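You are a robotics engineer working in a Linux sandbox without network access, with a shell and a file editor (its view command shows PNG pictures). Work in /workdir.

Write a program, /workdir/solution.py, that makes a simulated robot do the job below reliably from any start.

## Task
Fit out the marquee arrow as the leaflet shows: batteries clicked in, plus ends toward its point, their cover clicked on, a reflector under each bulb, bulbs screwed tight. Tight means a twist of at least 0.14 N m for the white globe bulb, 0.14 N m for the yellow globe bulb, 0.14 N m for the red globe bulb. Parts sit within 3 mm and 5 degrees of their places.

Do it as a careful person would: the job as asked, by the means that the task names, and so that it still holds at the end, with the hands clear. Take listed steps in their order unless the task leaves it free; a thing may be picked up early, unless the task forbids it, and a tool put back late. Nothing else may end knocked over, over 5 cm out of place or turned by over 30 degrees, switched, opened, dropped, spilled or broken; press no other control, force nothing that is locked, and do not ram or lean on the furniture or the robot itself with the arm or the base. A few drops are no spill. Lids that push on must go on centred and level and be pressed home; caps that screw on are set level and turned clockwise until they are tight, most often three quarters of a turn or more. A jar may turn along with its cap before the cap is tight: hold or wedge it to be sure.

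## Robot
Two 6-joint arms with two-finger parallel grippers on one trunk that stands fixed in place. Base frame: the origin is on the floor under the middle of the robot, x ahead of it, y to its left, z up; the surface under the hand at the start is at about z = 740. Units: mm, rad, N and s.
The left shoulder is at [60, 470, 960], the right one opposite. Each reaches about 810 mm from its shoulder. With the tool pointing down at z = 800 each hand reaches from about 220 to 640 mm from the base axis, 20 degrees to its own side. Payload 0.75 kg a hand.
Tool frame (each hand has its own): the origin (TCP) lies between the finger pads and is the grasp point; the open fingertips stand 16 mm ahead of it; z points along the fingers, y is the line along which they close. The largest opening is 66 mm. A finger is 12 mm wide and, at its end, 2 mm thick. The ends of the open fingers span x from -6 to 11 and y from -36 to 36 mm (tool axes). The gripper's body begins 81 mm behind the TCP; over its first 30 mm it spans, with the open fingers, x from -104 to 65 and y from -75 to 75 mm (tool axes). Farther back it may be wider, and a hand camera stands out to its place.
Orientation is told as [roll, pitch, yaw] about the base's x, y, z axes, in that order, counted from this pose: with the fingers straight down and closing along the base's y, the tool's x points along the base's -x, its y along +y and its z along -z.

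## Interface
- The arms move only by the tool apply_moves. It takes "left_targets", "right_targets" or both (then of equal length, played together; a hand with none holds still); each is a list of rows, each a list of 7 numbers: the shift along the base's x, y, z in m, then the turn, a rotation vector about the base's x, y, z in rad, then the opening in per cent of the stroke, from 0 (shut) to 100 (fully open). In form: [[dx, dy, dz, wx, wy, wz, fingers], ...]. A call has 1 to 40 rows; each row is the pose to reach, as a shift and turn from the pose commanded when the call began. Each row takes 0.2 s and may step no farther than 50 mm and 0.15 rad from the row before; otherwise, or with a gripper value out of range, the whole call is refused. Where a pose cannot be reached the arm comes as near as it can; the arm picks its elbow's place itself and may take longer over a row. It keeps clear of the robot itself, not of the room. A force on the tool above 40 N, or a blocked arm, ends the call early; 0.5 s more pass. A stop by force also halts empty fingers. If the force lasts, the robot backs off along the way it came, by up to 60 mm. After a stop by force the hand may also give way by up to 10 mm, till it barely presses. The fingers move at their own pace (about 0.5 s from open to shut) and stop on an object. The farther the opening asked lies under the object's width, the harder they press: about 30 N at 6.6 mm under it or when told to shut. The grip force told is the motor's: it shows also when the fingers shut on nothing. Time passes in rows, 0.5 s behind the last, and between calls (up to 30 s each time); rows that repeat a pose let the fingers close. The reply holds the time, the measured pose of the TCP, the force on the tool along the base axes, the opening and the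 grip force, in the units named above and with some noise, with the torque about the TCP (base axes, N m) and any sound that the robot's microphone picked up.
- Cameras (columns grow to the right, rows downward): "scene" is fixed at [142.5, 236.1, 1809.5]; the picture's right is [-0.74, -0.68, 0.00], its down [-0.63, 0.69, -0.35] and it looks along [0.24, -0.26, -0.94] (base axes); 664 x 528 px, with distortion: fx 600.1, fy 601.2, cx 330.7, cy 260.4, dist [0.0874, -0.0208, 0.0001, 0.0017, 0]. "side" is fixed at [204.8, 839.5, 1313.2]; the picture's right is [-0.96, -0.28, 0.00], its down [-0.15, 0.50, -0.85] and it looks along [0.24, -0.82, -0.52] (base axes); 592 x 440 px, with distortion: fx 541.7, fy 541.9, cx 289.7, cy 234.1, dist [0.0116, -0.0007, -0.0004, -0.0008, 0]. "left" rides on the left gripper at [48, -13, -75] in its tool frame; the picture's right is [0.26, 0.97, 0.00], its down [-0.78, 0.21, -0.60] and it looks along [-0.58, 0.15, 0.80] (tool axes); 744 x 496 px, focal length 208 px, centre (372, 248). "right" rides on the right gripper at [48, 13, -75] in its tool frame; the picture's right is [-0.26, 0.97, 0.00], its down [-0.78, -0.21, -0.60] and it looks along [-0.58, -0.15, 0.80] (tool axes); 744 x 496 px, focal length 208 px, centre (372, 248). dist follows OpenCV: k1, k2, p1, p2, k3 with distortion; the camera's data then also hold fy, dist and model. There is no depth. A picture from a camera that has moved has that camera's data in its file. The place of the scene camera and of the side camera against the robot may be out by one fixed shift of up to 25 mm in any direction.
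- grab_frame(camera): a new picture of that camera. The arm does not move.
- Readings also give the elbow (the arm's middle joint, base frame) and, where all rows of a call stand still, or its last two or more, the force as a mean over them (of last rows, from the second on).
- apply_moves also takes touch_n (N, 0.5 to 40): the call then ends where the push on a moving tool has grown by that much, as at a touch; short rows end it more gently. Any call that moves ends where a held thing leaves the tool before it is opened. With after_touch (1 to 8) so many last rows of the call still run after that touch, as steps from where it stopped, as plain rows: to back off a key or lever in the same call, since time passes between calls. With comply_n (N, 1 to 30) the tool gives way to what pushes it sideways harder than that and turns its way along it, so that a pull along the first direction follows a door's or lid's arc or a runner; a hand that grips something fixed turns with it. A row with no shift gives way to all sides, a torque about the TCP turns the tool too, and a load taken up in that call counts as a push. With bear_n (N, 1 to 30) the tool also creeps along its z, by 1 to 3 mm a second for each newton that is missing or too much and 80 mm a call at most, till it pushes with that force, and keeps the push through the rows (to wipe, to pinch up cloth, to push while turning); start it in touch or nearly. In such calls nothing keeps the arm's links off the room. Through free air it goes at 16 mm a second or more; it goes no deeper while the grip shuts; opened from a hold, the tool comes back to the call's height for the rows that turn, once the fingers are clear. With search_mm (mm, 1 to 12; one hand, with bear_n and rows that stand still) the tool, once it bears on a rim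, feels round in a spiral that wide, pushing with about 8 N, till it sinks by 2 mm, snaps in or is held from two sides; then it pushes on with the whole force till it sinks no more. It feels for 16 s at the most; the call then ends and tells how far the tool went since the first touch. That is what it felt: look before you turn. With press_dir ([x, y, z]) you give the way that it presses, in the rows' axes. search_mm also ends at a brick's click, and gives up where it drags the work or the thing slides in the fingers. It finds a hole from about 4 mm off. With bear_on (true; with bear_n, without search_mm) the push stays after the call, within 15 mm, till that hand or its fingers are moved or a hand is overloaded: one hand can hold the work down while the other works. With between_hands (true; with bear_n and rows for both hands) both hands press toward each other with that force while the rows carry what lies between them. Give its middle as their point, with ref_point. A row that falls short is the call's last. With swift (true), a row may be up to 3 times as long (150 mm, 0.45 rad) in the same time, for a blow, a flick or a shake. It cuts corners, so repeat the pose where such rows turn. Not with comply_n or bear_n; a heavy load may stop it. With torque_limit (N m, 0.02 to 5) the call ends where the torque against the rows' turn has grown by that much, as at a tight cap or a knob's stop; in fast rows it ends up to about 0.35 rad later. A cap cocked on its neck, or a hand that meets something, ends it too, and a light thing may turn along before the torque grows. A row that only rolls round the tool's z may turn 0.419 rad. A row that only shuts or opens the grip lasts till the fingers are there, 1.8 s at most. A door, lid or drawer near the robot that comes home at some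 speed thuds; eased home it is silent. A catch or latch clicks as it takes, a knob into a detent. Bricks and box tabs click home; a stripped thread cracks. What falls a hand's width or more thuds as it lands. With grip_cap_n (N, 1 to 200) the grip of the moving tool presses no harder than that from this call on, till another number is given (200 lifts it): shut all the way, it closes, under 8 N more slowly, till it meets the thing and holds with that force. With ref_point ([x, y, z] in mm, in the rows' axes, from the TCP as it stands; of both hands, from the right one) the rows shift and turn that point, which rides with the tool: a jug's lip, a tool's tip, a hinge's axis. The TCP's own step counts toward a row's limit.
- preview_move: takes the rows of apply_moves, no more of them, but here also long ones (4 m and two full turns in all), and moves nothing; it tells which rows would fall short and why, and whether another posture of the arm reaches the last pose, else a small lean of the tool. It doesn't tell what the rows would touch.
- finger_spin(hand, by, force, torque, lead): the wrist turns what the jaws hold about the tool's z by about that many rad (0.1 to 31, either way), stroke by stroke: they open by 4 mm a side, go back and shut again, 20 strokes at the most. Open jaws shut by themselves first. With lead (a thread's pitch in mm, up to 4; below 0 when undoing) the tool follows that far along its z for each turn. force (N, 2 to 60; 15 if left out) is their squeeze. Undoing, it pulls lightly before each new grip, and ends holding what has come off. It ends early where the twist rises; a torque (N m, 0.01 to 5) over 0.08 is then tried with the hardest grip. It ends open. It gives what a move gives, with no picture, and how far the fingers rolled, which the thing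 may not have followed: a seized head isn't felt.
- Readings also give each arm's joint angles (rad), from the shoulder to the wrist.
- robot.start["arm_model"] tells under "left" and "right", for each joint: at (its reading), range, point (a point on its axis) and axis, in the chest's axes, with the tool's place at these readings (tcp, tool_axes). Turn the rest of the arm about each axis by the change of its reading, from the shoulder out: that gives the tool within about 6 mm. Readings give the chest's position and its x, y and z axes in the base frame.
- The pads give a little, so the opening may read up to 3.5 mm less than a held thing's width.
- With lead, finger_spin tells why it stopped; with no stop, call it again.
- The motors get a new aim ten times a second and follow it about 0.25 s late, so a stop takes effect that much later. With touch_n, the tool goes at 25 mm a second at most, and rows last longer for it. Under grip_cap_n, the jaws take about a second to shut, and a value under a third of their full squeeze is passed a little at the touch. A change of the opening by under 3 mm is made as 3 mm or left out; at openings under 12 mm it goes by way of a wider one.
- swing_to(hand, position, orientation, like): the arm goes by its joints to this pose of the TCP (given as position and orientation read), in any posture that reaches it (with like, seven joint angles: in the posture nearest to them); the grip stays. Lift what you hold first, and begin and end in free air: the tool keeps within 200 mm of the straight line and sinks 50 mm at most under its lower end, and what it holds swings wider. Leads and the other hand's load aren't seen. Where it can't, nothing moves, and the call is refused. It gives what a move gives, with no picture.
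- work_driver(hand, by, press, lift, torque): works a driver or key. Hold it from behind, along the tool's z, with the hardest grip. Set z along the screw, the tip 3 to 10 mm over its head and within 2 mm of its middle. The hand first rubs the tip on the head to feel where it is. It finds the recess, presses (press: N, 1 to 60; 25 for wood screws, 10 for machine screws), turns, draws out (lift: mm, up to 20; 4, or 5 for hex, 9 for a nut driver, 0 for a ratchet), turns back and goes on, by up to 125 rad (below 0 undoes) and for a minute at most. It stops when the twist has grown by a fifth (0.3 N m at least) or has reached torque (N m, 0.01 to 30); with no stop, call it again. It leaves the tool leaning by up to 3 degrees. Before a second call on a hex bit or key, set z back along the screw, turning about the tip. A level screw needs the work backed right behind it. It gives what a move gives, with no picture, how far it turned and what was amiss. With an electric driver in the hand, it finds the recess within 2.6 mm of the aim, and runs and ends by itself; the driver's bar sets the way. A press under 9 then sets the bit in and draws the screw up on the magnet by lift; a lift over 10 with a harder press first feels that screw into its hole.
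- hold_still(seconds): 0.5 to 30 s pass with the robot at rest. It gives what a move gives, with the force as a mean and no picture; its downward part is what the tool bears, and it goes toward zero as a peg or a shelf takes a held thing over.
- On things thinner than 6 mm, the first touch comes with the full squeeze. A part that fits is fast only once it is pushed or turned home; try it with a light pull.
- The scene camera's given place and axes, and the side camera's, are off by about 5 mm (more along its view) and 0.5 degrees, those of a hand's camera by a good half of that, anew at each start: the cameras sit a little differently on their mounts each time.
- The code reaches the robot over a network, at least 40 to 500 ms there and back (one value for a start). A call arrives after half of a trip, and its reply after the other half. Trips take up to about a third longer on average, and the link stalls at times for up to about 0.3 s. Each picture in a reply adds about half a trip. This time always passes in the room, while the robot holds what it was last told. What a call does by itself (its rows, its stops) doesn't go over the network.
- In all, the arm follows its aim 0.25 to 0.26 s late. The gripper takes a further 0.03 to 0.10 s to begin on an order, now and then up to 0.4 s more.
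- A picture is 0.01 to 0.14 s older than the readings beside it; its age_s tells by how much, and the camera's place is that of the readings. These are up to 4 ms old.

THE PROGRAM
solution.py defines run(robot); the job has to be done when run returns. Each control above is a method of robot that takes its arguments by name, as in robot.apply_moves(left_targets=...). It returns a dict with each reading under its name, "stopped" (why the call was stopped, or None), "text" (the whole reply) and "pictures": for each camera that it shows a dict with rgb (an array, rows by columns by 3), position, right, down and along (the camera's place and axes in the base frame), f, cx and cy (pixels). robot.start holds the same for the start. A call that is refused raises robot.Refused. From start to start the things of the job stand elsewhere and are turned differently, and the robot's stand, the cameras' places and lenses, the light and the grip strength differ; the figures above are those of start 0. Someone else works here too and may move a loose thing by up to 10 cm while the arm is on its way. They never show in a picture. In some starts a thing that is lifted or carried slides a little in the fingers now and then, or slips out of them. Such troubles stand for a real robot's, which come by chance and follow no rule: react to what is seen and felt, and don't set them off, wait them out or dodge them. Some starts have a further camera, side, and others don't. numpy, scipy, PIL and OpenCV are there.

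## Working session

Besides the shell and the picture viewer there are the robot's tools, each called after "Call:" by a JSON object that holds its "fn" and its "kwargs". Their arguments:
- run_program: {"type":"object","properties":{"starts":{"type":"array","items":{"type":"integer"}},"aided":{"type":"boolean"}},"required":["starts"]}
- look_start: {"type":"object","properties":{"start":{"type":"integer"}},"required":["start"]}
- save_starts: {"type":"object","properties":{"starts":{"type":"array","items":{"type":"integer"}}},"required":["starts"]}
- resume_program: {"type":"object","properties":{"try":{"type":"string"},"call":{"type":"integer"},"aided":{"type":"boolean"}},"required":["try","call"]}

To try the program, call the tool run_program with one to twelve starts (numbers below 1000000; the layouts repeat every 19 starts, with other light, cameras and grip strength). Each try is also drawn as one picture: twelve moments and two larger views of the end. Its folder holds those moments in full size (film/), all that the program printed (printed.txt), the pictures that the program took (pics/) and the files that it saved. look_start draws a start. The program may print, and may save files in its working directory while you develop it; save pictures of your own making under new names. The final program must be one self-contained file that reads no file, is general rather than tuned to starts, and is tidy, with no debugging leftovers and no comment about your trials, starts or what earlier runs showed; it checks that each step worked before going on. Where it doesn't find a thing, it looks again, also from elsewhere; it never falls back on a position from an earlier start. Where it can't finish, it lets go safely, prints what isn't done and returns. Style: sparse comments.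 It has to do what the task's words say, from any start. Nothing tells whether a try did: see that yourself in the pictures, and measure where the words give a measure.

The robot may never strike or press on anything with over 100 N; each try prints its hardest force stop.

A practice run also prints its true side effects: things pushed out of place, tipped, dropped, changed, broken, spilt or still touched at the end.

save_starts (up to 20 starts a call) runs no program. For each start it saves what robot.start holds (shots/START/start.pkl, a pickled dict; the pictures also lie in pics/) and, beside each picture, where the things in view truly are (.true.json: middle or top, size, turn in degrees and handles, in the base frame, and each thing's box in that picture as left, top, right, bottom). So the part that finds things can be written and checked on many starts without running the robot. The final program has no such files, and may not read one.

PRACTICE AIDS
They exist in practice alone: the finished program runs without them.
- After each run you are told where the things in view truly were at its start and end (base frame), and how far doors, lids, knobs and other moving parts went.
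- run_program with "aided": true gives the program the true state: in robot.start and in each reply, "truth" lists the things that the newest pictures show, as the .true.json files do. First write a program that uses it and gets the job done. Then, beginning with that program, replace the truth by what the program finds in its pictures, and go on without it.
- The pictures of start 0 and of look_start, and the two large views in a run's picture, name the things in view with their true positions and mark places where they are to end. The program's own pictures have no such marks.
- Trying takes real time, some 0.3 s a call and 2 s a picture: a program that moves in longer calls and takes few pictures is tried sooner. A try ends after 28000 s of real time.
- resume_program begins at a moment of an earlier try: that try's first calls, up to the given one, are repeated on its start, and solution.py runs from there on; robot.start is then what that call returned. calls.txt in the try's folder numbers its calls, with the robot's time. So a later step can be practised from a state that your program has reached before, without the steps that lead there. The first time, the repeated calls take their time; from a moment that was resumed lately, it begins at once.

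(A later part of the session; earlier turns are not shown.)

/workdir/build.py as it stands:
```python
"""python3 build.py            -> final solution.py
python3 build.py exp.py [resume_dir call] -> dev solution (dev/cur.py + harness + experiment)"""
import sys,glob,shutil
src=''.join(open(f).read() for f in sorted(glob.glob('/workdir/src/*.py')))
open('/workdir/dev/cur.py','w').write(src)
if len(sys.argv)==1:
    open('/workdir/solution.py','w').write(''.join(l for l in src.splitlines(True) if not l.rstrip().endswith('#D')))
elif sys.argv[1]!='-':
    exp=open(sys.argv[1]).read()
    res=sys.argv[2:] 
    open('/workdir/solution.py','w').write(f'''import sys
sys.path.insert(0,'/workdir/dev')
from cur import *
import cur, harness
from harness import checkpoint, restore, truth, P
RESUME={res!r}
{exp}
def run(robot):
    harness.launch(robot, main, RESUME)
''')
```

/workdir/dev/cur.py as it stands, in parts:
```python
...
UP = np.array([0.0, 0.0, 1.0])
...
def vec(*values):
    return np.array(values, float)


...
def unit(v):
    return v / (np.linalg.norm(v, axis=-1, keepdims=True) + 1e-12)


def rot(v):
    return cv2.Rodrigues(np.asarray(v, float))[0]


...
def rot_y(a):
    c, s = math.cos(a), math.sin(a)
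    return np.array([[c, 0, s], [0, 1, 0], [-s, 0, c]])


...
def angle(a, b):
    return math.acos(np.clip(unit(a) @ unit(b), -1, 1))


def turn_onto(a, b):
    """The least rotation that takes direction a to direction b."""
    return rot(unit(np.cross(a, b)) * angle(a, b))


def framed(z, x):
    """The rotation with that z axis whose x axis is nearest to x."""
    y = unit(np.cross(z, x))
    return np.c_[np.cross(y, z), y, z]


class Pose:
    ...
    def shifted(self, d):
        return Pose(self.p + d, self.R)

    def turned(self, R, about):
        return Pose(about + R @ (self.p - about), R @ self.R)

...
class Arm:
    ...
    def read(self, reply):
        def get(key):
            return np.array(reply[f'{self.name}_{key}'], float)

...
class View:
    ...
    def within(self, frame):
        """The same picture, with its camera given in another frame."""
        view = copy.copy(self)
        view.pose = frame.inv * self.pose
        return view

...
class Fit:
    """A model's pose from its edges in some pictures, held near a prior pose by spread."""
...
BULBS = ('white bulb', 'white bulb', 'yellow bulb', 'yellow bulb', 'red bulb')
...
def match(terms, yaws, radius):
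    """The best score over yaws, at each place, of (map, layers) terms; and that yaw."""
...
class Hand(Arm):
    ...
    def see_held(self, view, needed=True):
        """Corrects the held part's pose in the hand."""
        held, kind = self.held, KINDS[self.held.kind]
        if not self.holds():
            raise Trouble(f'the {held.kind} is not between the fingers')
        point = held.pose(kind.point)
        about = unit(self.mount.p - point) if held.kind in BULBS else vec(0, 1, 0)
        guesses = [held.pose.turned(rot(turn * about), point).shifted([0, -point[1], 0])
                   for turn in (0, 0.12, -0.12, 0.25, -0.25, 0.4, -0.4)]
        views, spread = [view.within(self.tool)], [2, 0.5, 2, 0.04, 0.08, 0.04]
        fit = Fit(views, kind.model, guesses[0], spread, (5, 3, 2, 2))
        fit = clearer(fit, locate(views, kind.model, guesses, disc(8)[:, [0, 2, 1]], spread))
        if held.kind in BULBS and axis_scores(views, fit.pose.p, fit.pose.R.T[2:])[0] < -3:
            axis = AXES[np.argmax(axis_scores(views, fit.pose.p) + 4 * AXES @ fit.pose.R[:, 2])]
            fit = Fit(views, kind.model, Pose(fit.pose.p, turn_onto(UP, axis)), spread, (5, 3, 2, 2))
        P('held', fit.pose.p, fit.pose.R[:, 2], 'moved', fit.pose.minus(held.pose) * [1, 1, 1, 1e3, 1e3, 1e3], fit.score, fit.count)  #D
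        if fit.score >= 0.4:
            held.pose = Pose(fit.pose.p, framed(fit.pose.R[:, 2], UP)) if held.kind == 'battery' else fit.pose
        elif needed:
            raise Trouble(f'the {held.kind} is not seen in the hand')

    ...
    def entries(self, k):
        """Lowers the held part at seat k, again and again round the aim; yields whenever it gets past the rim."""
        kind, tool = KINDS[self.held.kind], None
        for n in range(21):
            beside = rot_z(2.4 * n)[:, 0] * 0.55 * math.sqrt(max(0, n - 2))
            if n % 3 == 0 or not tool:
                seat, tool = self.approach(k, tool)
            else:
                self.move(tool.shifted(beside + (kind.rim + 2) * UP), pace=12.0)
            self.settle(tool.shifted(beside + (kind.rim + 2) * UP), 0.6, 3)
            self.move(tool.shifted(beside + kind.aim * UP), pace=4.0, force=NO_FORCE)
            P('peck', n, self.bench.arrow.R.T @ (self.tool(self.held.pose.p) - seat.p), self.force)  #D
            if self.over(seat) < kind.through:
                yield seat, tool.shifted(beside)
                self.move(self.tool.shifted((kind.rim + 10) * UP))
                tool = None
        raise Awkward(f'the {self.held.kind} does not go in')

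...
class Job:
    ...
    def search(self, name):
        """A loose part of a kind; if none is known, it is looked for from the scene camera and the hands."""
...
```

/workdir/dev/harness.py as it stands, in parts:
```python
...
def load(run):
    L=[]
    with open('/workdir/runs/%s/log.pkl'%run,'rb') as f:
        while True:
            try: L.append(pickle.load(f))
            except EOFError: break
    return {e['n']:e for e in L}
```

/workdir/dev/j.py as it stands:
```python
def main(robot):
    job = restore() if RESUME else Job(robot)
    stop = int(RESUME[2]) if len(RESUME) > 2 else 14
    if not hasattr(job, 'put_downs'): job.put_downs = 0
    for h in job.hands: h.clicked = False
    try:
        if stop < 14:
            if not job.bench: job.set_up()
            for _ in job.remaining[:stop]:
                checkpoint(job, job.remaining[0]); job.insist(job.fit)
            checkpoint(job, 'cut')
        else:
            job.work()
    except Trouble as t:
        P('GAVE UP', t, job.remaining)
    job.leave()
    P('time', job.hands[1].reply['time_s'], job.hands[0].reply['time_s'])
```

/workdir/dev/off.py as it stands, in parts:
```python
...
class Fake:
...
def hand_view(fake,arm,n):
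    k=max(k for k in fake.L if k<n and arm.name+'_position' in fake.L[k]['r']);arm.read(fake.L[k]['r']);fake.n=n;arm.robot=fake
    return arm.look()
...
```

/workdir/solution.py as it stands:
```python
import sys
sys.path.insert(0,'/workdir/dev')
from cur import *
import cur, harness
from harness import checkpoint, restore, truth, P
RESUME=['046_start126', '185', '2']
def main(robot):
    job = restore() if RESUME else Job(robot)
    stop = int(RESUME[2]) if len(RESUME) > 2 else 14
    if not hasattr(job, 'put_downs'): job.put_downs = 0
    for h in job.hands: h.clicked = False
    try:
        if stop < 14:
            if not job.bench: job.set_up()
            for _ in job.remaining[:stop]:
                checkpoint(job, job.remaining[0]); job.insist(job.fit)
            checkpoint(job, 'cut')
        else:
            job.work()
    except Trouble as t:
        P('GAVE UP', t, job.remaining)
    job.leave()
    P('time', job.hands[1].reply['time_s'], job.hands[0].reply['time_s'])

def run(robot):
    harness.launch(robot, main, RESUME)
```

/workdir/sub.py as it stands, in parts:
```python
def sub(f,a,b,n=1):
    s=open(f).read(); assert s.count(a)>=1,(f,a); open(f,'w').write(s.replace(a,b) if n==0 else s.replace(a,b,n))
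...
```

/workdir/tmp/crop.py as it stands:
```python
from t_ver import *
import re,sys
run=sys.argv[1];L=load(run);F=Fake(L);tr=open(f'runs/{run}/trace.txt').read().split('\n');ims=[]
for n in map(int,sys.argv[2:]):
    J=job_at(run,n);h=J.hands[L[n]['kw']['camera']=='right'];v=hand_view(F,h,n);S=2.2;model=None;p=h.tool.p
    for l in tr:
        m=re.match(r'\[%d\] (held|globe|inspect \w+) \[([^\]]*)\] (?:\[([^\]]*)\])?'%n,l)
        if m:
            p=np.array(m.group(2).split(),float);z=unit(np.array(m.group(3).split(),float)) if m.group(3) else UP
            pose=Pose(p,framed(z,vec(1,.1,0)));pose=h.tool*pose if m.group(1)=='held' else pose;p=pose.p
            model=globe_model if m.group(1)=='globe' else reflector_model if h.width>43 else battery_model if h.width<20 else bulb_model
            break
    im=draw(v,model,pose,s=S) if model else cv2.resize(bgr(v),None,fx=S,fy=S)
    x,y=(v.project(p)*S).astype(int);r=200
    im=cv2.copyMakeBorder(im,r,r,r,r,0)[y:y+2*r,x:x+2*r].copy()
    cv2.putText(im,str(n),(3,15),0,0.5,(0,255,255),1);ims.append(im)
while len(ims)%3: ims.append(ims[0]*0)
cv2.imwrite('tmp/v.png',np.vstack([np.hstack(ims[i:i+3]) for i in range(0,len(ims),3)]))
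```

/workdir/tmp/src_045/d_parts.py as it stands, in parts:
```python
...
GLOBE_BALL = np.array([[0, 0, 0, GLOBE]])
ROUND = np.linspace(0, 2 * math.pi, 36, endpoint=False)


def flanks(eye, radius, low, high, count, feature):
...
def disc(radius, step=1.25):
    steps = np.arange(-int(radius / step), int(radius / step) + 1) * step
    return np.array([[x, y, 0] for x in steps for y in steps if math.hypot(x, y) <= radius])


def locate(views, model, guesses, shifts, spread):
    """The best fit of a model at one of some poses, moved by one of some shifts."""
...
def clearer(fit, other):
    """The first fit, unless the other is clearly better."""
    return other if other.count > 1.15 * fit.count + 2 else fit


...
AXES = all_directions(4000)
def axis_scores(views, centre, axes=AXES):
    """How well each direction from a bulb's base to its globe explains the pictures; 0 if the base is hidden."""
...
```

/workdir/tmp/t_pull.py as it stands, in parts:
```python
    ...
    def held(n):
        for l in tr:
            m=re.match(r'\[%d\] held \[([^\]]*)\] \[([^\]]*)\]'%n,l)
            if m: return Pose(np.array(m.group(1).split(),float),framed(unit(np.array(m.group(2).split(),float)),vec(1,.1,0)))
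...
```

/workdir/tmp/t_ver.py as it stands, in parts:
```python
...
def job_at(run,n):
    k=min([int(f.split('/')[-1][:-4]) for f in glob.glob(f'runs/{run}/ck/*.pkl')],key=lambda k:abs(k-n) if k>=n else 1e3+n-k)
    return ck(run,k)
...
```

```bash
cd /workdir && W=170 ./trc 047_start126 | grep -v "listed [wyr]" | head -30; for r in 122 130 127; do echo == $r; W=170 ./tt 046_start$r 14 12 | grep -v "listed\|trays" | cut -c1-170 | tail -62; done
```

```text
[185] checkpoint ('cover', 0)
[187] inspect cover [485.35 -83.7 760.35] [-0.01 0.02 1.] from [-0.88 -1.4 4.35] 0.985 67 TRUE [477, -92, 770] y-41 t0
[187] grasp [481.44 -80.14 786.67] slant 0.17 axis in hand [0.15 0. -0.99] True 10 24
[190] near [-0.16 0.07 -0.49] 0.939 46
[191] settled [-0.35 -0.53 -0.57]
[192] gripped 10.9 33.3 [-0.28 0.36 -0.83]
[194] held [1.64 -0.04 26.76] [0.16 -0. -0.99] moved [0.4 -0.24 0.67 4.4 -8.84 1.71] 0.923 36
[196] held [1.63 -0.07 26.79] [0.16 0. -0.99] moved [-0. -0.03 0.03 4.34 0.85 1.23] 0.821 32
[196] arrow [-0.13 -0.36 -0.47 -0.99 -1.45 0.88] 0.778 123
[198] held [1.67 -0.09 26.6] [0.15 0. -0.99] moved [0.04 -0.01 -0.19 0.48 10.67 -2.54] 0.846 33
[198] arrow [0.25 -0.15 -0.48 -0.77 -0.68 -0.24] 0.738 121
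[202] peck 0 [-0.03 -0.96 4.32] [-7.3 -6.5 1.3]
[203] press 4 [-0.45 -0.47 4.13] [-2.8 -3.4 0.1] False
[204] press 8 [-0.34 -0.68 2.48] [4.2 3.2 5.5] False
[205] press 12 [-0.25 -0.69 2.07] [-3.5 -4.2 9.8] False
[206] press 16 [-0.45 -1.09 1.77] [3.9 3.8 15.1] False
[207] > heard: snap
[207] press 20 [-0.26 -0.49 1.] [-2. -5.3 17.4] True
[210] checkpoint ('reflector', 0)
[213] inspect reflector [421.94 483.77 742.9] [0. 0.01 1.] from [2.28 -1.21 -1.11] 1 54 TRUE [420, 476, 752] y89 t0
[213] grasp [424.33 479.81 765.82] slant 0.295 axis in hand [0.3 -0. -0.96] True 48 62
[216] near [-0.46 -0.2 -0.06] 0.963 52
[218] settled [0.16 -0.87 0.84]
[219] gripped 47.4 9.7 [1.16 -1.28 1.45]
[221] held [-1.64 -0.03 24.64] [0.29 0.01 -0.96] moved [-0.61 0.43 -0.52 -0.01 2.57 -0.] 0.957 44
[223] held [-2.02 -0.1 24.7] [0.31 0.01 -0.95] moved [-0.38 -0.07 0.07 6.07 -15.06 1.93] 0.935 43
[223] arrow [0.49 0.94 -0.28 -0.46 -0.58 -0.53] 0.856 185
[225] held [-1.89 -0.1 24.79] [0.3 0.01 -0.95] moved [0.12 0.01 0.08 0.5 8.94 0.17] 1 46
[225] arrow [-0.22 -0.15 -0.1 -0.63 -0.88 0.24] 0.853 180
[229] peck 0 [0.47 -0.3 13.03] [1.3 -1.2 2.7]
== 122
[409] settled [0.27 0.51 -0.28]
[410] gripped 37.6 13.8 [0.85 0.97 -0.85]
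[412] held [-0.02 0.32 4.27] [-0.51 -0.08 -0.86] moved [-0.63 -0.96 -0.13 0.34 -7.06 -0.05] 0.778 28
[414] held [0.21 0.38 3.57] [-0.51 -0.09 -0.86] moved [0.23 0.06 -0.7 -7.45 -3.4 4.57] 0.75 27
[414] arrow [0.76 0.36 0.38 -0.25 -1.66 0.85] 0.92 81
[416] held [0.09 0.33 3.69] [-0.51 -0.08 -0.86] moved [-0.11 -0.05 0.12 5.39 5.33 -3.28] 0.778 28
[416] arrow [0.28 0.11 0.31 0.11 -1.63 -1.12] 0.914 74
[420] peck 0 [0.43 0.25 10.58] [-5. -8.8 5.6]
[425] peck 1 [0.54 0.65 10.02] [-4.8 -5.3 6.2]
[426] turn 2.1 1.29 [1.53 -3.93 -0.46] [3.4 3.5 -0.2] [0.03 -0.04 0.02] 36.5
[428] held [-0.86 0.01 1.47] [-0.54 0.01 -0.84] moved [-0.96 -0.31 -2.23 50.66 30.18 -95.85] 0.722 26
[428] pulled 5 [0.4 9.03 6.58] [-0.51 -8.43 15.65] [1.3 0.7 -3.5]
[430] held [-0.96 0.02 1.58] [-0.55 0.01 -0.84] moved [-0.09 0. 0.11 1.5 8.57 -0.97] 0.778 28
[430] pulled 16 [-0.3 11.43 17.08] [0.6 -10.98 25.69] [1.8 1.2 -4.3]
[430] TROUBLE the thread does not catch
[431] put down [360.05 -361.95 765.43] 0.58 [0.45 0.8 0.4] 1 -3
[438] scene arrow [385.3 -56.33 -3.04] 0.915 False had [386.4 -56.36 -3.04] TRUE [386, -55, 752] y-174 t0
[440] globe [359.08 -363.78 759.81] from [-0.18 1.4 -2.68] 0.944 34 TRUE [354, -370, 759] y84 t69
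[440] axis [0.57 0.82 0.08] 85.5 11.2
[442] globe [358.07 -363.8 761.09] from [-1.01 -0.02 1.29] 0.944 34 TRUE [354, -370, 759] y84 t69
[442] axis [0.45 0.83 0.33] 70.8 17.7
[442] grasp [360.62 -360.96 763.53] slant 0.68 axis in hand [-0.5 0. -0.87] True 40 54
[445] near [-0.4 -0.24 0.72] 0.702 33
[446] settled [-0.69 0.18 -0.26]
[447] gripped 37.6 13.1 [0.27 1.02 -0.75]
[449] held [0.43 -0.1 4.96] [-0.51 0. -0.86] moved [-0.87 0.18 -0.08 -1.51 1.02 0.9] 0.771 27
[451] held [0.69 -0.03 4.03] [-0.52 0. -0.86] moved [0.26 0.07 -0.93 -2.25 2.57 1.29] 0.824 28
[451] arrow [0.39 -0. 0.03 -0.38 -2.46 3.06] 0.871 74
[453] held [0.68 -0.06 4.03] [-0.51 -0. -0.86] moved [-0. -0.04 0. -5.53 -3.59 3.3] 0.794 27
[453] arrow [0.28 0.21 0.13 -0.23 -1.74 0.33] 0.866 71
[457] peck 0 [-0.05 -0.93 8.55] [-5.1 -7.5 2.7]
[458] turn 2.24 1.44 [0.2 -3.62 -2.43] [6.1 8.6 -3.9] [0.06 0.2 0.01] 36.9
[460] held [-0.14 -0.1 3.31] [-0.5 -0.01 -0.87] moved [-0.83 -0.04 -0.73 -5.94 -18.21 3.46] 0.727 24
[460] pulled 5 [-0.32 -0.79 -1.53] [-0.11 -7.29 8.98] [2.9 4.4 -10.7]
[467] arrow [-2.71 -1.31 3.09 -1.06 -0.36 27.72] 0.679 72
[467] regrip [-0.14 -0.9 8.36] 0.306 11 TRUE [274, -74, 789] y98 t0
[467] TROUBLE the bulb is not in its socket
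[471] scene arrow [384.68 -61.47 -3.01] 0.91 False had [383.27 -57.43 -3.01] TRUE [385, -60, 752] y-173 t0
[473] globe [274.33 -76.29 796.78] from [12.24 -3.72 38.29] 0.833 30 TRUE [274, -74, 789] y98 t0
[473] axis [-0.84 -0.54 0.07] 85.8 6.29
[475] globe [274.15 -76.67 797.46] from [-0.18 -0.37 0.68] 0.972 35 TRUE [274, -74, 789] y98 t0
[475] axis [-0.06 -0.36 -0.93] 158.7 6.85
[478] globe [274.44 -77.13 795.8] from [0.11 -0.83 -0.98] 1 36 TRUE [274, -74, 789] y98 t0
[478] axis [0.37 -0.32 -0.87] 150.7 6.41
[481] globe [274.14 -76.36 797.] from [-0.19 -0.06 0.22] 1 36 TRUE [274, -74, 789] y98 t0
[481] axis [-0.41 0.07 0.91] 24.8 4.8
[481] TROUBLE the red bulb is in its seat already
[484] scene arrow [384.72 -61.47 -3.01] 0.919 False had [384.68 -61.47 -3.01] TRUE [385, -60, 752] y-173 t0
[489] arrow [0.46 0.03 -0.12 0.55 -1.18 0.58] 0.807 88
[489] regrip [0.11 -0.1 8.09] 0.943 33 TRUE [274, -74, 789] y98 t0
[496] turn 5.88 5.88 [0.52 -2.42 -3.82] [-1.7 -7.1 7.] [-0.09 0.17 0.09] 37.2
[502] arrow [-0.24 -1.39 -0.06 0.64 -0.98 8.48] 0.792 84
[502] regrip [0.09 0.01 5.24] 0.917 33 TRUE [274, -76, 786] y120 t0
[507] turn 5.88 5.88 [-0.64 -1.47 -3.34] [1.9 4.9 0.4] [0.04 0.11 0.06] 37.6
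[513] arrow [-0.38 -2. -0.21 0.26 -1.98 11.] 0.816 80
[513] regrip [0.38 0.02 2.71] 0.971 34 TRUE [274, -80, 783] y144 t0
[517] stopped: stopped in row 15 (right hand): the torque grew by the amount asked
[517] turn 5.74 4.81 [0.9 -0.77 -3.72] [-0.6 1.3 0.1] [0.02 0.01 -0.32] 37.6
== 130
[257] arrow [0.05 -0.16 -0.15 -0.21 -1.11 -0.05] 0.746 153
[257] seated reflector 2 [0.15 -0.22 -0.55 3.23 -3.35 0.01] 0.778 56 TRUE [492, 12, 753] y-25 t0
[257] checkpoint ('reflector', 3)
[260] scene arrow [415.71 -6.52 -0.43] 0.951 False had [415.98 -6.64 -0.44] TRUE [422, -5, 752] y-25 t0
[260] route [[415.71, -6.52, -0.43], [345.71, 73.48, -1.35], [335.71, 63.48, -1.61]]
[260] pull right (array([16.55, -63.9 , 25.]), 2.0000888986069337e-06) 26 26
[262] arrow [-0.29 -0.9 -0.1 -1.75 0.76 -4.75] 0.887 173
[266] pinch 2.7 [-0.44 -0.61 -0.77] TRUE [421, -5, 752] y-25 t0
[267] raise 6 5.2 [2.5 1.7 -10.3]
[268] slid 6 [-2.16 1.99 9.98 0.01 -0. 0.02] [-5.4 -10.9 -2.5] [-0.25 -0.17 0.36] 3
[274] scene arrow [332.46 69.41 -1.58] 0.943 False had [333.38 66.98 -1.59] TRUE [338, 71, 752] y-91 t0
[276] inspect reflector [526.65 465.04 766.92] [-0.58 0.09 0.81] from [17.26 4.39 22.9] 0.0741 4 TRUE [567, 495, 752] y91 t0
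[276] TROUBLE the reflector is not where it was seen
[279] scene arrow [332.46 69.37 -1.58] 0.948 False had [332.46 69.41 -1.58] TRUE [338, 71, 752] y-91 t0
[281] inspect reflector [509.92 377.58 743.89] [0.01 -0.01 1.] from [-0.68 0.6 -0.13] 1 54 TRUE [517, 379, 752] y91 t0
[281] grasp [512.52 376.52 767.85] slant 0.0136 axis in hand [-0. 0. -1.] True 48 62
[284] near [0.02 -0.25 0.05] 1 54
[285] settled [-0.08 0.2 0.6]
[286] gripped 46.8 9.7 [2.13 -0.02 0.66]
[288] held [3.32 -0.08 24.33] [-0. 0. -1.] moved [-1.28 0.71 -0.33 0.64 -1.21 -0.01] 0.957 44
[290] held [3.16 0.03 24.52] [-0. 0. -1.] moved [-0.16 0.11 0.19 -0.27 0.9 0.01] 0.696 32
[290] arrow [-0.07 -0.05 0.14 1.62 -2.5 -0.44] 0.763 106
[292] held [3.27 -0.01 24.35] [-0.01 0. -1.] moved [0.11 -0.04 -0.17 0.15 4.03 0.] 0.804 37
[292] arrow [0.06 -0.08 0.37 1.73 -2.09 -0.58] 0.821 110
--
[702] peck 2 [-0.59 1.54 11.57] [1.4 4.4 5.1]
[704] held [0.39 0.12 4.61] [-0.01 -0. -1.] moved [-0.07 -0.02 -0.81 0. 0. 0.] 0.875 21
[704] arrow [-0.54 0.16 0.07 -2.51 1.11 -1.12] 0.978 90
[708] peck 3 [-0.06 3.32 10.46] [5.4 7.1 6.4]
[713] peck 4 [-0.76 0.82 10.98] [-0.3 -0.1 5.9]
[718] peck 5 [1.62 0.47 10.82] [-2.2 -4. 4.7]
[720] held [0.04 -0.12 5.24] [-0.01 -0. -1.] moved [-0.35 -0.24 0.63 -0.02 -0.09 -0.02] 0.696 16
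[720] arrow [0.13 -0.39 0.09 0.44 -0.06 -0.67] 0.957 88
[724] peck 6 [-0.48 0.98 10.34] [-0.3 -0.3 4.6]
[727] turn 5.74 5.74 [0.29 2.11 -3.25] [-1.2 -0.6 1.7] [0.06 -0.14 0.09] 36.3
[729] held [0.82 0.21 2.42] [-0.01 -0. -1.] moved [0.78 0.33 -2.82 -0. -0.02 -0.] 1 23
[729] pulled 5 [-0.88 3.1 7.83] [1.4 2.93 17.31] [0.1 0.8 -3.7]
[731] held [0.84 0.19 2.41] [-0.01 -0. -1.] moved [0.03 -0.02 -0.01 -0. 0.02 -0.] 1 23
[731] pulled 16 [-1.06 2.86 16.1] [1.27 2.77 25.24] [0.3 1.1 -3.9]
[731] TROUBLE the thread does not catch
[732] put down [341.01 -189.9 773.73] 0.8 [-0.36 0.63 0.69] 1 -3
[740] scene arrow [388.15 -20.55 -0.58] 0.956 False had [387.43 -20.8 -0.58] TRUE [394, -19, 752] y-33 t0
[742] globe [344.67 -203.8 763.35] from [-2.03 -1.62 0.84] 0.889 32 TRUE [355, -209, 759] y-164 t69
[742] axis [-0.41 0.88 0.25] 75.2 8.64
[744] globe [345.58 -203.05 763.06] from [0.91 0.74 -0.28] 0.917 33 TRUE [355, -209, 759] y-164 t69
[744] axis [-0.4 0.84 0.37] 68.2 13.4
[744] grasp [343.09 -201.06 767.23] slant 0.68 axis in hand [-0.5 -0.06 -0.86] True 40 54
[747] near [0.39 0.43 -1.02] 0.792 38
[749] settled [-0.49 0.76 -1.13]
[750] gripped 37.8 13 [-0.09 1.13 -1.1]
[752] held [0.55 0.2 5.21] [-0.5 -0.07 -0.86] moved [-0.92 -0.31 0.43 -14.1 4.88 8.16] 0.818 27
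== 127
[186] arrow [-0.37 -0.4 -0.09 1. -0.23 -0.94] 0.791 163
[190] press 4 [0.24 0.67 3.31] [1.8 -3. 3.9] False
[191] press 8 [-0.65 2.07 2.98] [3.1 -3.6 6.7] False
[192] press 12 [-0.55 2.45 0.69] [-2. 1.3 8.3] False
[193] > heard: snap
[193] press 16 [-0.66 2.73 -1.54] [-2.4 1.9 11.9] True
[194] checkpoint ('cover', 0)
[197] inspect cover [394.51 -463.54 743.97] [0. -0.02 1.] from [-0.23 -1.14 -0.02] 0.933 56 TRUE [399, -459, 754] y-91 t0
[197] grasp [394.57 -465.26 771.25] slant 0.13 axis in hand [-0.15 0. -0.99] True 10 24
[200] near [-0.07 0.14 0.33] 0.907 39
[201] settled [1.22 0.49 0.08]
[202] gripped 10.8 33 [1.61 0.3 -0.02]
[204] held [4.83 -0.07 26.78] [-0.14 0. -0.99] moved [-0.04 1.6 -0.08 2.2 -0.9 0.53] 0.897 35
[205] stopped: stopped in row 10 (right hand): the held thing left the tool
[205] TROUBLE stopped in row 10 (right hand): the held thing left the tool
[208] scene arrow [416.44 -129.08 -1.33] 0.99 False had [416.32 -128.68 -1.33] TRUE [417, -124, 752] y-76 t0
[210] inspect cover [391.36 -382.85 748.8] [0.09 -0.13 0.99] from [-0.54 0.06 4.79] 0.917 55 TRUE [396, -379, 759] y-54 t8
[210] grasp [394.54 -387.29 775.59] slant 0.0083 axis in hand [-0.15 0. -0.99] True 10 24
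[213] near [0.19 -0.25 0.19] 0.881 37
[214] settled [-0.81 -0.05 -1.32]
[215] gripped 10.8 33.5 [0.23 0.2 -1.15]
[217] held [5.6 -0.1 25.84] [-0.15 0.01 -0.99] moved [0.44 0.34 0.15 -0.68 8.04 2.43] 0.872 34
[219] held [7.62 -0.15 24.77] [-0.1 0.01 -0.99] moved [2.02 -0.05 -1.07 3.1 -47.47 1.7] 0.775 31
[219] arrow [-0.43 0.21 0.39 -0.54 -0.03 0.4] 0.806 58
[221] held [7.94 -0.12 25.46] [-0.16 0.01 -0.99] moved [0.31 0.03 0.69 6.12 52.91 1.46] 0.7 28
[221] arrow [-0.12 0.26 0.44 -1.12 -0.47 0.21] 0.795 58
--
[465] arrow [0.2 -0.16 0.26 0.81 -0.08 -0.07] 0.81 81
[469] peck 15 [-2.1 -0.76 11.6] [1.5 1.8 7.3]
[473] peck 16 [-1.64 -1.86 11.25] [-4.4 -6.1 6.5]
[478] peck 17 [0.83 -0.21 11.79] [0.8 -0.6 5.7]
[480] held [-2.56 -0.05 1.42] [-0. 0.14 -0.99] moved [0.02 0.08 -0.22 -0.01 -0.01 -0.01] 0.833 20
[480] arrow [-0.3 -0.09 -0.02 0.59 0.01 -0.43] 0.854 88
[482] peck 18 [-2.65 1.01 12.45] [-2.4 -5.9 9.4]
[487] peck 19 [-1.11 -3.85 10.93] [4.8 7. 8.7]
[489] peck 20 [1.02 5.22 5.25] [-1.3 -4.8 2.8]
[491] turn 5.6 5.63 [-16.59 4.11 -4.97] [-8.1 -7.5 6.5] [0.13 0.19 0.08] 35.7
[493] held [-2.11 -0.11 0.48] [-0. 0.14 -0.99] moved [0.45 -0.06 -0.94 -0. 0.02 -0.] 0.952 20
[493] pulled 5 [10.68 8.69 7.84] [-11.17 -5.25 16.5] [1.6 4.1 -3.2]
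[495] held [-2. -0.04 0.39] [-0. 0.14 -0.99] moved [0.11 0.07 -0.09 -0. 0.03 -0.] 0.952 20
[495] pulled 16 [10.44 8.19 16.47] [-10.96 -5.33 25.27] [-0.2 -0.1 -3.4]
[495] TROUBLE the thread does not catch
[496] put down [389.39 146.31 771.97] 0.733 [-0.55 -0.44 0.71] 1 -3
[504] scene arrow [453.84 -32.31 3.03] 0.915 False had [452.75 -33.5 3.03] TRUE [453, -27, 752] y174 t0
[506] globe [401.68 149.31 761.41] from [-0.43 1.39 -1.09] 0.917 33 TRUE [405, 159, 759] y119 t69
[506] axis [0.45 -0.17 -0.88] 151.1 9.48
[509] globe [401.1 148.92 761.65] from [-0.59 -0.38 0.24] 0.889 32 TRUE [405, 159, 759] y119 t69
[509] axis [-0.77 -0.58 0.28] 73.8 14.5
[509] grasp [398.91 147.73 765.23] slant 0.68 axis in hand [-0.54 0.1 -0.84] True 40 54
[513] near [-0.29 0.34 -0.53] 0.787 37
[515] settled [-0.88 0.44 -0.66]
[516] gripped 36.8 12.5 [0.88 -0.86 0.14]
[518] held [0.23 -0.62 4.11] [-0.51 0.15 -0.85] moved [0.59 0.6 -0.78 29.45 -31.65 -19.08] 0.882 30
```

```bash
cd /workdir && cat > tmp/t_pk.py <<'E'
import glob,re,collections
import numpy as np
res=collections.defaultdict(list)
for d in sorted(glob.glob('runs/04[1356]_*')):
    tr=open(f'{d}/trace.txt').read().split('\n');step=None;last=None;ax=None;pe=[]
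    for l in tr:
        m=re.search(r"checkpoint \('([a-z ]+)'",l)
        if m: step=m.group(1)
        m=re.match(r'\[(\d+)\] held \[([^\]]*)\] \[([^\]]*)\]',l)
        if m: ax=np.array(m.group(3).split(),float)
        m=re.match(r'\[(\d+)\] peck (\d+) \[([^\]]*)\]',l)
        if m and step and step not in('battery','cover','reflector'):
            last=(d[14:],int(m.group(1)),int(m.group(2)),float(m.group(3).split()[2]),'slant' if abs(ax[0])>0.3 else 'up');continue
        if last and ('regrip' in l or 'TROUBLE' in l):
            res[last[4],'ok' if 'regrip' in l else 'bad'].append(last+(l.split('TROUBLE')[-1][:30] if 'TROUBLE' in l else '',));last=None
for k,v in res.items():
    print(k,len(v),sorted(collections.Counter(x[2] for x in v).items()))
    if k[1]=='ok': print('  heights',np.percentile([x[3] for x in v],[0,5,25,50,75,90,95,100]).round(2),[x[:4] for x in v if x[2]>5])
    else: print('  ',[x[:4]+x[5:] for x in v])
E
python3 tmp/t_pk.py
```

```text
('up', 'ok') 166 [(0, 158), (1, 6), (2, 2)]
  heights [ 7.09  7.98  8.36  8.66  8.97  9.42  9.73 10.18] []
('slant', 'ok') 55 [(0, 51), (1, 2), (3, 1), (5, 1)]
  heights [ 7.94  8.22  8.71  8.98  9.21  9.54  9.67 10.32] []
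('up', 'bad') 3 [(0, 1), (6, 1), (20, 1)]
   [('90', 558, 0, 8.54, ' the thread does not catch'), ('127', 489, 20, 5.25, ' the thread does not catch'), ('130', 724, 6, 10.34, ' the thread does not catch')]
('slant', 'bad') 3 [(1, 1), (2, 1), (8, 1)]
   [('114', 720, 8, 10.79, ' the white bulb is not seen in'), ('114', 741, 2, 10.15, ' the white bulb is not seen in'), ('122', 425, 1, 10.02, ' the thread does not catch')]
```

```bash
cd /workdir && awk -F'[][]' '$2>=385 && $2<=440' runs/046_start127/trace.txt | sed 's/\.0\([],]\)/\1/g; s/  */ /g; s/\[ /[/g; s/ \]/]/g' | cut -c1-150 | grep -v "listed\|trays" | head -40;  awk -F'[][]' '$2>=665 && $2<=704' runs/046_start130/trace.txt | sed 's/\.0\([],]\)/\1/g; s/  */ /g; s/\[ /[/g; s/ \]/]/g' | cut -c1-150 | grep -v "listed\|trays" | head -30
```

```text
[386] held [-2.71 -0.11 2.6] [0.01 -0. -1.] moved [0.08 -0.48 -0.34 0. 0.01 0.] 1 23
[389] held [-2.55 -0.1 2.17] [-0. 0.14 -0.99] moved [0.17 0.01 -0.43 138.64 30.02 -205.86] 0.958 23
[389] arrow [-0.32 -1. 0.15 1.01 -0.28 -2.18] 0.802 85
[392] held [-2.34 -0.12 1.99] [-0. 0.14 -0.99] moved [0.21 -0.02 -0.18 0. 0.02 0.] 0.958 23
[392] arrow [0.25 -0.04 0.4 0.72 -0.02 -0.08] 0.826 90
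[394] held [-2.39 -0.09 2.05] [-0. 0.14 -0.99] moved [-0.05 0.03 0.06 -0. 0.02 -0.] 0.958 23
[394] arrow [-0.22 0.06 0.34 1.32 0.13 1.03] 0.796 82
[396] peck 0 [-1.01 -0.84 12.13] [-0.7 -1.5 5.4]
[401] peck 1 [0.55 -0.55 11.78] [-5.1 -7.1 5.]
[406] peck 2 [0.07 -1.43 11.24] [0.8 2.4 6.3]
[408] held [-2.34 -0.09 1.91] [-0. 0.14 -0.99] moved [0.06 -0.01 -0.14 -0.02 -0.01 -0.01] 0.958 23
[408] arrow [0.04 -0.34 0.42 0.94 -0.04 -0.45] 0.833 85
[412] peck 3 [-0.73 0.18 12.19] [-1.4 -5.4 6.2]
[416] peck 4 [0.17 -0.53 11.76] [-3.6 -5.4 6.6]
[420] peck 5 [-1.11 -0.87 11.93] [0.8 1.1 6.9]
[422] held [-2.37 -0.12 1.79] [-0. 0.14 -0.99] moved [-0.03 -0.02 -0.11 -0. 0.03 -0.] 0.917 22
[422] arrow [0. 0.26 0.4 1.04 0.17 -0.83] 0.782 79
[425] peck 6 [1.75 -2.44 10.62] [-2.4 -5.5 3.8]
[430] peck 7 [0.09 0.81 11.96] [-2.9 -5.3 5.3]
[434] peck 8 [-1.35 -2.24 11.71] [-3.6 -3.1 4.9]
[436] held [-2.36 -0.08 1.6] [-0. 0.14 -0.99] moved [0. 0.04 -0.19 -0.01 0.01 -0.01] 0.958 23
[436] arrow [0.16 0.09 0.43 0.75 -0.17 1.43] 0.808 84
[440] peck 9 [1.13 -2.36 11.45] [-3.6 -8.4 6.4]
[671] tighten [-0.16 -0.01 0.18 0.24 0.26 0.23 0.24 0.25 0.23 0.26 0.35] 0.1 -0.904
[675] arrow [-0.79 -0.68 0.3 -0.43 -0.71 -3.83] 0.864 102
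[675] seated white bulb 1 [0.41 -0.4 1.01 0.01 -0.03 -0.01] 0.889 32 TRUE [396, -20, 781] y-83 t0
[675] checkpoint ('white bulb', 0)
[677] globe [520.23 -183.67 785.15] from [-0.75 -2.95 1.17] 1 36 TRUE [527, -181, 775] y90 t0
[677] grasp [520.23 -183.67 790.15] slant 2e-06 axis in hand [0. 0. -1.] True 40 54
[680] near [0.05 0.23 -0.83] 0.972 35
[681] settled [-0.4 -0.99 0.32]
[682] gripped 37.8 15.7 [1.17 -0.33 0.58]
[684] held [0.3 0.08 5.44] [-0.01 -0. -1.] moved [-0.58 -0.8 -0.14 0. 0. 0.] 0.8 20
[687] held [0.33 -0. 5.96] [-0.01 -0. -1.] moved [0.03 -0.08 0.52 -0. 0.01 -0.] 0.72 18
[687] arrow [0.54 0.1 -0.02 0.34 0.36 -0.28] 0.952 100
[689] held [0.46 0.13 5.42] [-0.01 -0. -1.] moved [0.13 0.13 -0.54 0. 0.01 0.] 0.88 22
[689] arrow [-0.03 0.15 -0.13 -0.04 -0.52 0.58] 0.904 85
[692] peck 0 [-0.2 1.84 11.67] [-3.3 -3.7 0.7]
[697] peck 1 [0.41 1.24 11.86] [2.2 2. 4.6]
[702] peck 2 [-0.59 1.54 11.57] [1.4 4.4 5.1]
[704] held [0.39 0.12 4.61] [-0.01 -0. -1.] moved [-0.07 -0.02 -0.81 0. 0. 0.] 0.875 21
[704] arrow [-0.54 0.16 0.07 -2.51 1.11 -1.12] 0.978 90
```

```bash
cd /workdir && cat > tmp/e23.py <<'E'
from sub import *
sub(G,'''        about = unit(self.mount.p - point) if held.kind in BULBS else vec(0, 1, 0)
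        guesses = [held.pose.turned(rot(turn * about), point).shifted([0, -point[1], 0])
                   for turn in (0, 0.12, -0.12, 0.25, -0.25, 0.4, -0.4)]
''','''        turns = (0,) if held.kind in BULBS else SWINGS
        guesses = [held.pose.turned(rot_y(turn), point).shifted([0, -point[1], 0]) for turn in turns]
''')
sub(G,'''        if held.kind in BULBS and axis_scores(views, fit.pose.p, fit.pose.R.T[2:])[0] < -3:
            axis = AXES[np.argmax(axis_scores(views, fit.pose.p) + 4 * AXES @ fit.pose.R[:, 2])]
            fit = Fit(views, kind.model, Pose(fit.pose.p, turn_onto(UP, axis)), spread, (5, 3, 2, 2))
''','''        if held.kind in BULBS:
            fit = along_base(views, fit, spread)
''')
sub(G,'''range(21):''','''range(6 if self.held.kind in BULBS else 21):''')
sub(D,'''ROUND = np.linspace(0, 2 * math.pi, 36, endpoint=False)
''','''ROUND = np.linspace(0, 2 * math.pi, 36, endpoint=False)
SWINGS = (0, 0.12, -0.12, 0.25, -0.25, 0.4, -0.4)
''')
s=open(D).read().rstrip('\n')+'''


def along_base(views, fit, spread):
    """A bulb's fit, turned anew if its base shows elsewhere than the fit has it."""
    def base_score(fit):
        return axis_scores(views, fit.pose.p, fit.pose.R.T[2:])[0]

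    centre, sight = fit.pose.p, unit(views[0].pose.p - fit.pose.p)
    swung = locate(views, bulb_model, [fit.pose.turned(rot(turn * sight), centre) for turn in SWINGS], disc(2), spread)
    if base_score(swung) > 5:
        fit = clearer(fit, swung)
    if base_score(fit) > -3:
        return fit
    axis = AXES[np.argmax(axis_scores(views, centre) + 4 * AXES @ fit.pose.R[:, 2])]
    return Fit(views, bulb_model, Pose(centre, turn_onto(UP, axis)), spread, (5, 3, 2, 2))
'''
open(D,'w').write(s)
E
cat sub.py; python3 -c "import sys; sys.path.insert(0,'/workdir'); exec(open('tmp/e23.py').read())" && python3 build.py - && tail -32 src/d_parts.py && cat > tmp/t_hb.py <<'E'
from t_ver import *
import re,sys,os,pickle
N=0
for d in sorted(glob.glob('runs/04[356]_*')):
    run=d[5:]
    tr=open(f'{d}/trace.txt').read().split('\n')
    if len(tr)<50: continue
    L=load(run);F=Fake(L);J=job_at(run,300)
    for l in tr:
        m=re.match(r'\[(\d+)\] held \[([^\]]*)\] \[([^\]]*)\] moved \[[^\]]*\] (\S+) (\d+)',l)
        if not m: continue
        n=int(m.group(1));cam=L[n]['kw'].get('camera')
        if not cam: continue
        h=J.hands[cam=='right'];v=hand_view(F,h,n)
        if not 33<h.width<42: continue
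        p=np.array(m.group(2).split(),float);z=unit(np.array(m.group(3).split(),float))
        views=[v.within(h.tool)];spread=[2,.5,2,.04,.08,.04];N+=1
        pose=Pose(p,framed(z,vec(1,.1,0)))
        fit=Fit(views,bulb_model,pose,spread,(5,3,2,2))
        old=clearer(fit,locate(views,bulb_model,[pose],disc(8)[:,[0,2,1]],spread))
        o=along_base(views,old,spread)
        A=lambda f:round(axis_scores(views,f.pose.p,f.pose.R.T[2:])[0],1)
        if angle(o.pose.R[:,2],old.pose.R[:,2])>0.02:
            print(run,n,z.round(2),fit.count,old.count,round(old.score,2),A(old),'|',o.count,round(o.score,2),A(o),round(angle(o.pose.R[:,2],z),2),(o.pose.p-p).round(1))
print(N)
E
time ./py tmp/t_hb.py | head -50; ./py tmp/crop.py 046_start130 677 684 687 689 704 729
```

```text
def sub(f,a,b,n=1):
    s=open(f).read(); assert s.count(a)>=1,(f,a); open(f,'w').write(s.replace(a,b) if n==0 else s.replace(a,b,n))
A,B,C,D,E,F,G,H=['src/'+x for x in('a_core.py','b_see.py','c_cal.py','d_parts.py','e_survey.py','f_bench.py','g_hand.py','h_job.py')]
            seen = view.sees(centre + points) & in_sight(points, eye, GLOBE_BALL)
            return centre + points, seen & beside, seen & ~beside

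        def alike(points):
            colours = sample(view.rgb, view.project(points)) + 8
            hue = np.linalg.norm(unit(colours) - unit(own), axis=-1)
            shade = np.minimum(np.log(colours.sum(-1) / own.sum()), 0)
            return np.exp(-(hue / 0.12) ** 2 - (shade / 0.4) ** 2)

        points, beside, before = at(outline)
        scores += ((view.edginess(points, axes, sideways, 'any') - 0.3) * (beside | before)).sum(1)
        points, beside, _ = at(neck)
        scores += ((alike(points) - 0.5) * beside).sum(1)
        points, beside, before = at(base)
        ribs = np.abs(view.edginess(points, sideways, axes, 'bright'))
        scores += ((0.5 - alike(points)) * before + (ribs - 0.25) * (beside | before)).sum(1)
    return scores


def along_base(views, fit, spread):
    """A bulb's fit, turned anew if its base shows elsewhere than the fit has it."""
    def base_score(fit):
        return axis_scores(views, fit.pose.p, fit.pose.R.T[2:])[0]

    centre, sight = fit.pose.p, unit(views[0].pose.p - fit.pose.p)
    swung = locate(views, bulb_model, [fit.pose.turned(rot(turn * sight), centre) for turn in SWINGS], disc(2), spread)
    if base_score(swung) > 5:
        fit = clearer(fit, swung)
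    if base_score(fit) > -3:
        return fit
    axis = AXES[np.argmax(axis_scores(views, centre) + 4 * AXES @ fit.pose.R[:, 2])]
    return Fit(views, bulb_model, Pose(centre, turn_onto(UP, axis)), spread, (5, 3, 2, 2))
043_start98 637 [-0.72 -0.68 -0.16] 21 21 0.53 2.4 | 28 0.7 9.8 0.11 [-0.2 -0.3  0.3]
045_start114 699 [-0.62 -0.11 -0.77] 18 18 0.46 3.3 | 29 0.74 6.7 0.21 [ 0.8 -0.1 -0.6]
045_start114 712 [-0.64 -0.13 -0.76] 16 16 0.41 2.4 | 27 0.69 11.9 0.14 [ 0.6  0.4 -1.9]
045_start114 722 [-0.64 -0.14 -0.76] 16 16 0.41 4.0 | 27 0.69 10.4 0.16 [ 0.5  0.3 -0.7]
045_start114 727 [-0.64 -0.15 -0.76] 19 19 0.49 2.9 | 30 0.79 13.8 0.12 [ 0.4  0.4 -0.6]
045_start114 729 [-0.63 -0.16 -0.76] 17 17 0.44 2.1 | 25 0.66 6.5 0.08 [ 0.6  0.6 -1. ]
738
real	1m4.757s
user	1m2.706s
sys	0m1.953s
```

View /workdir/tmp/v.png

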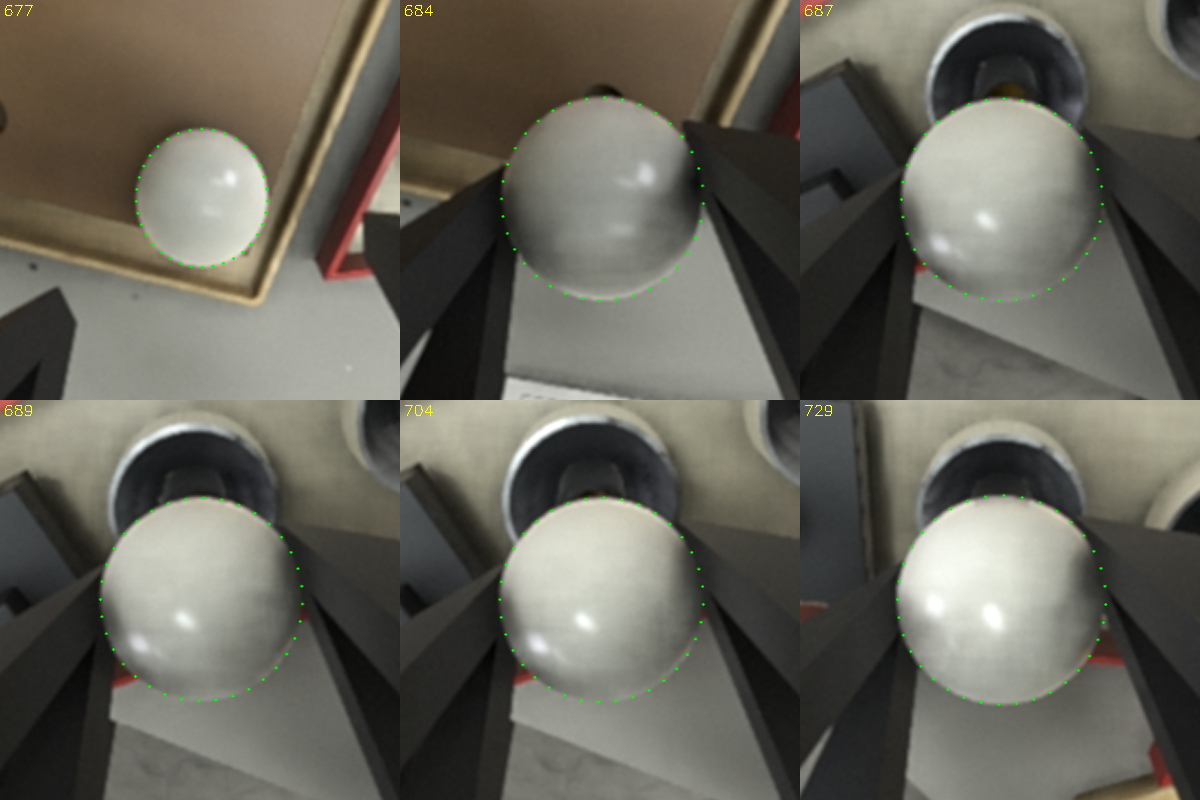

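```bash
cd /workdir && python3 build.py dev/j.py && cp -r src tmp/src_048
```

```text
(no output)
```

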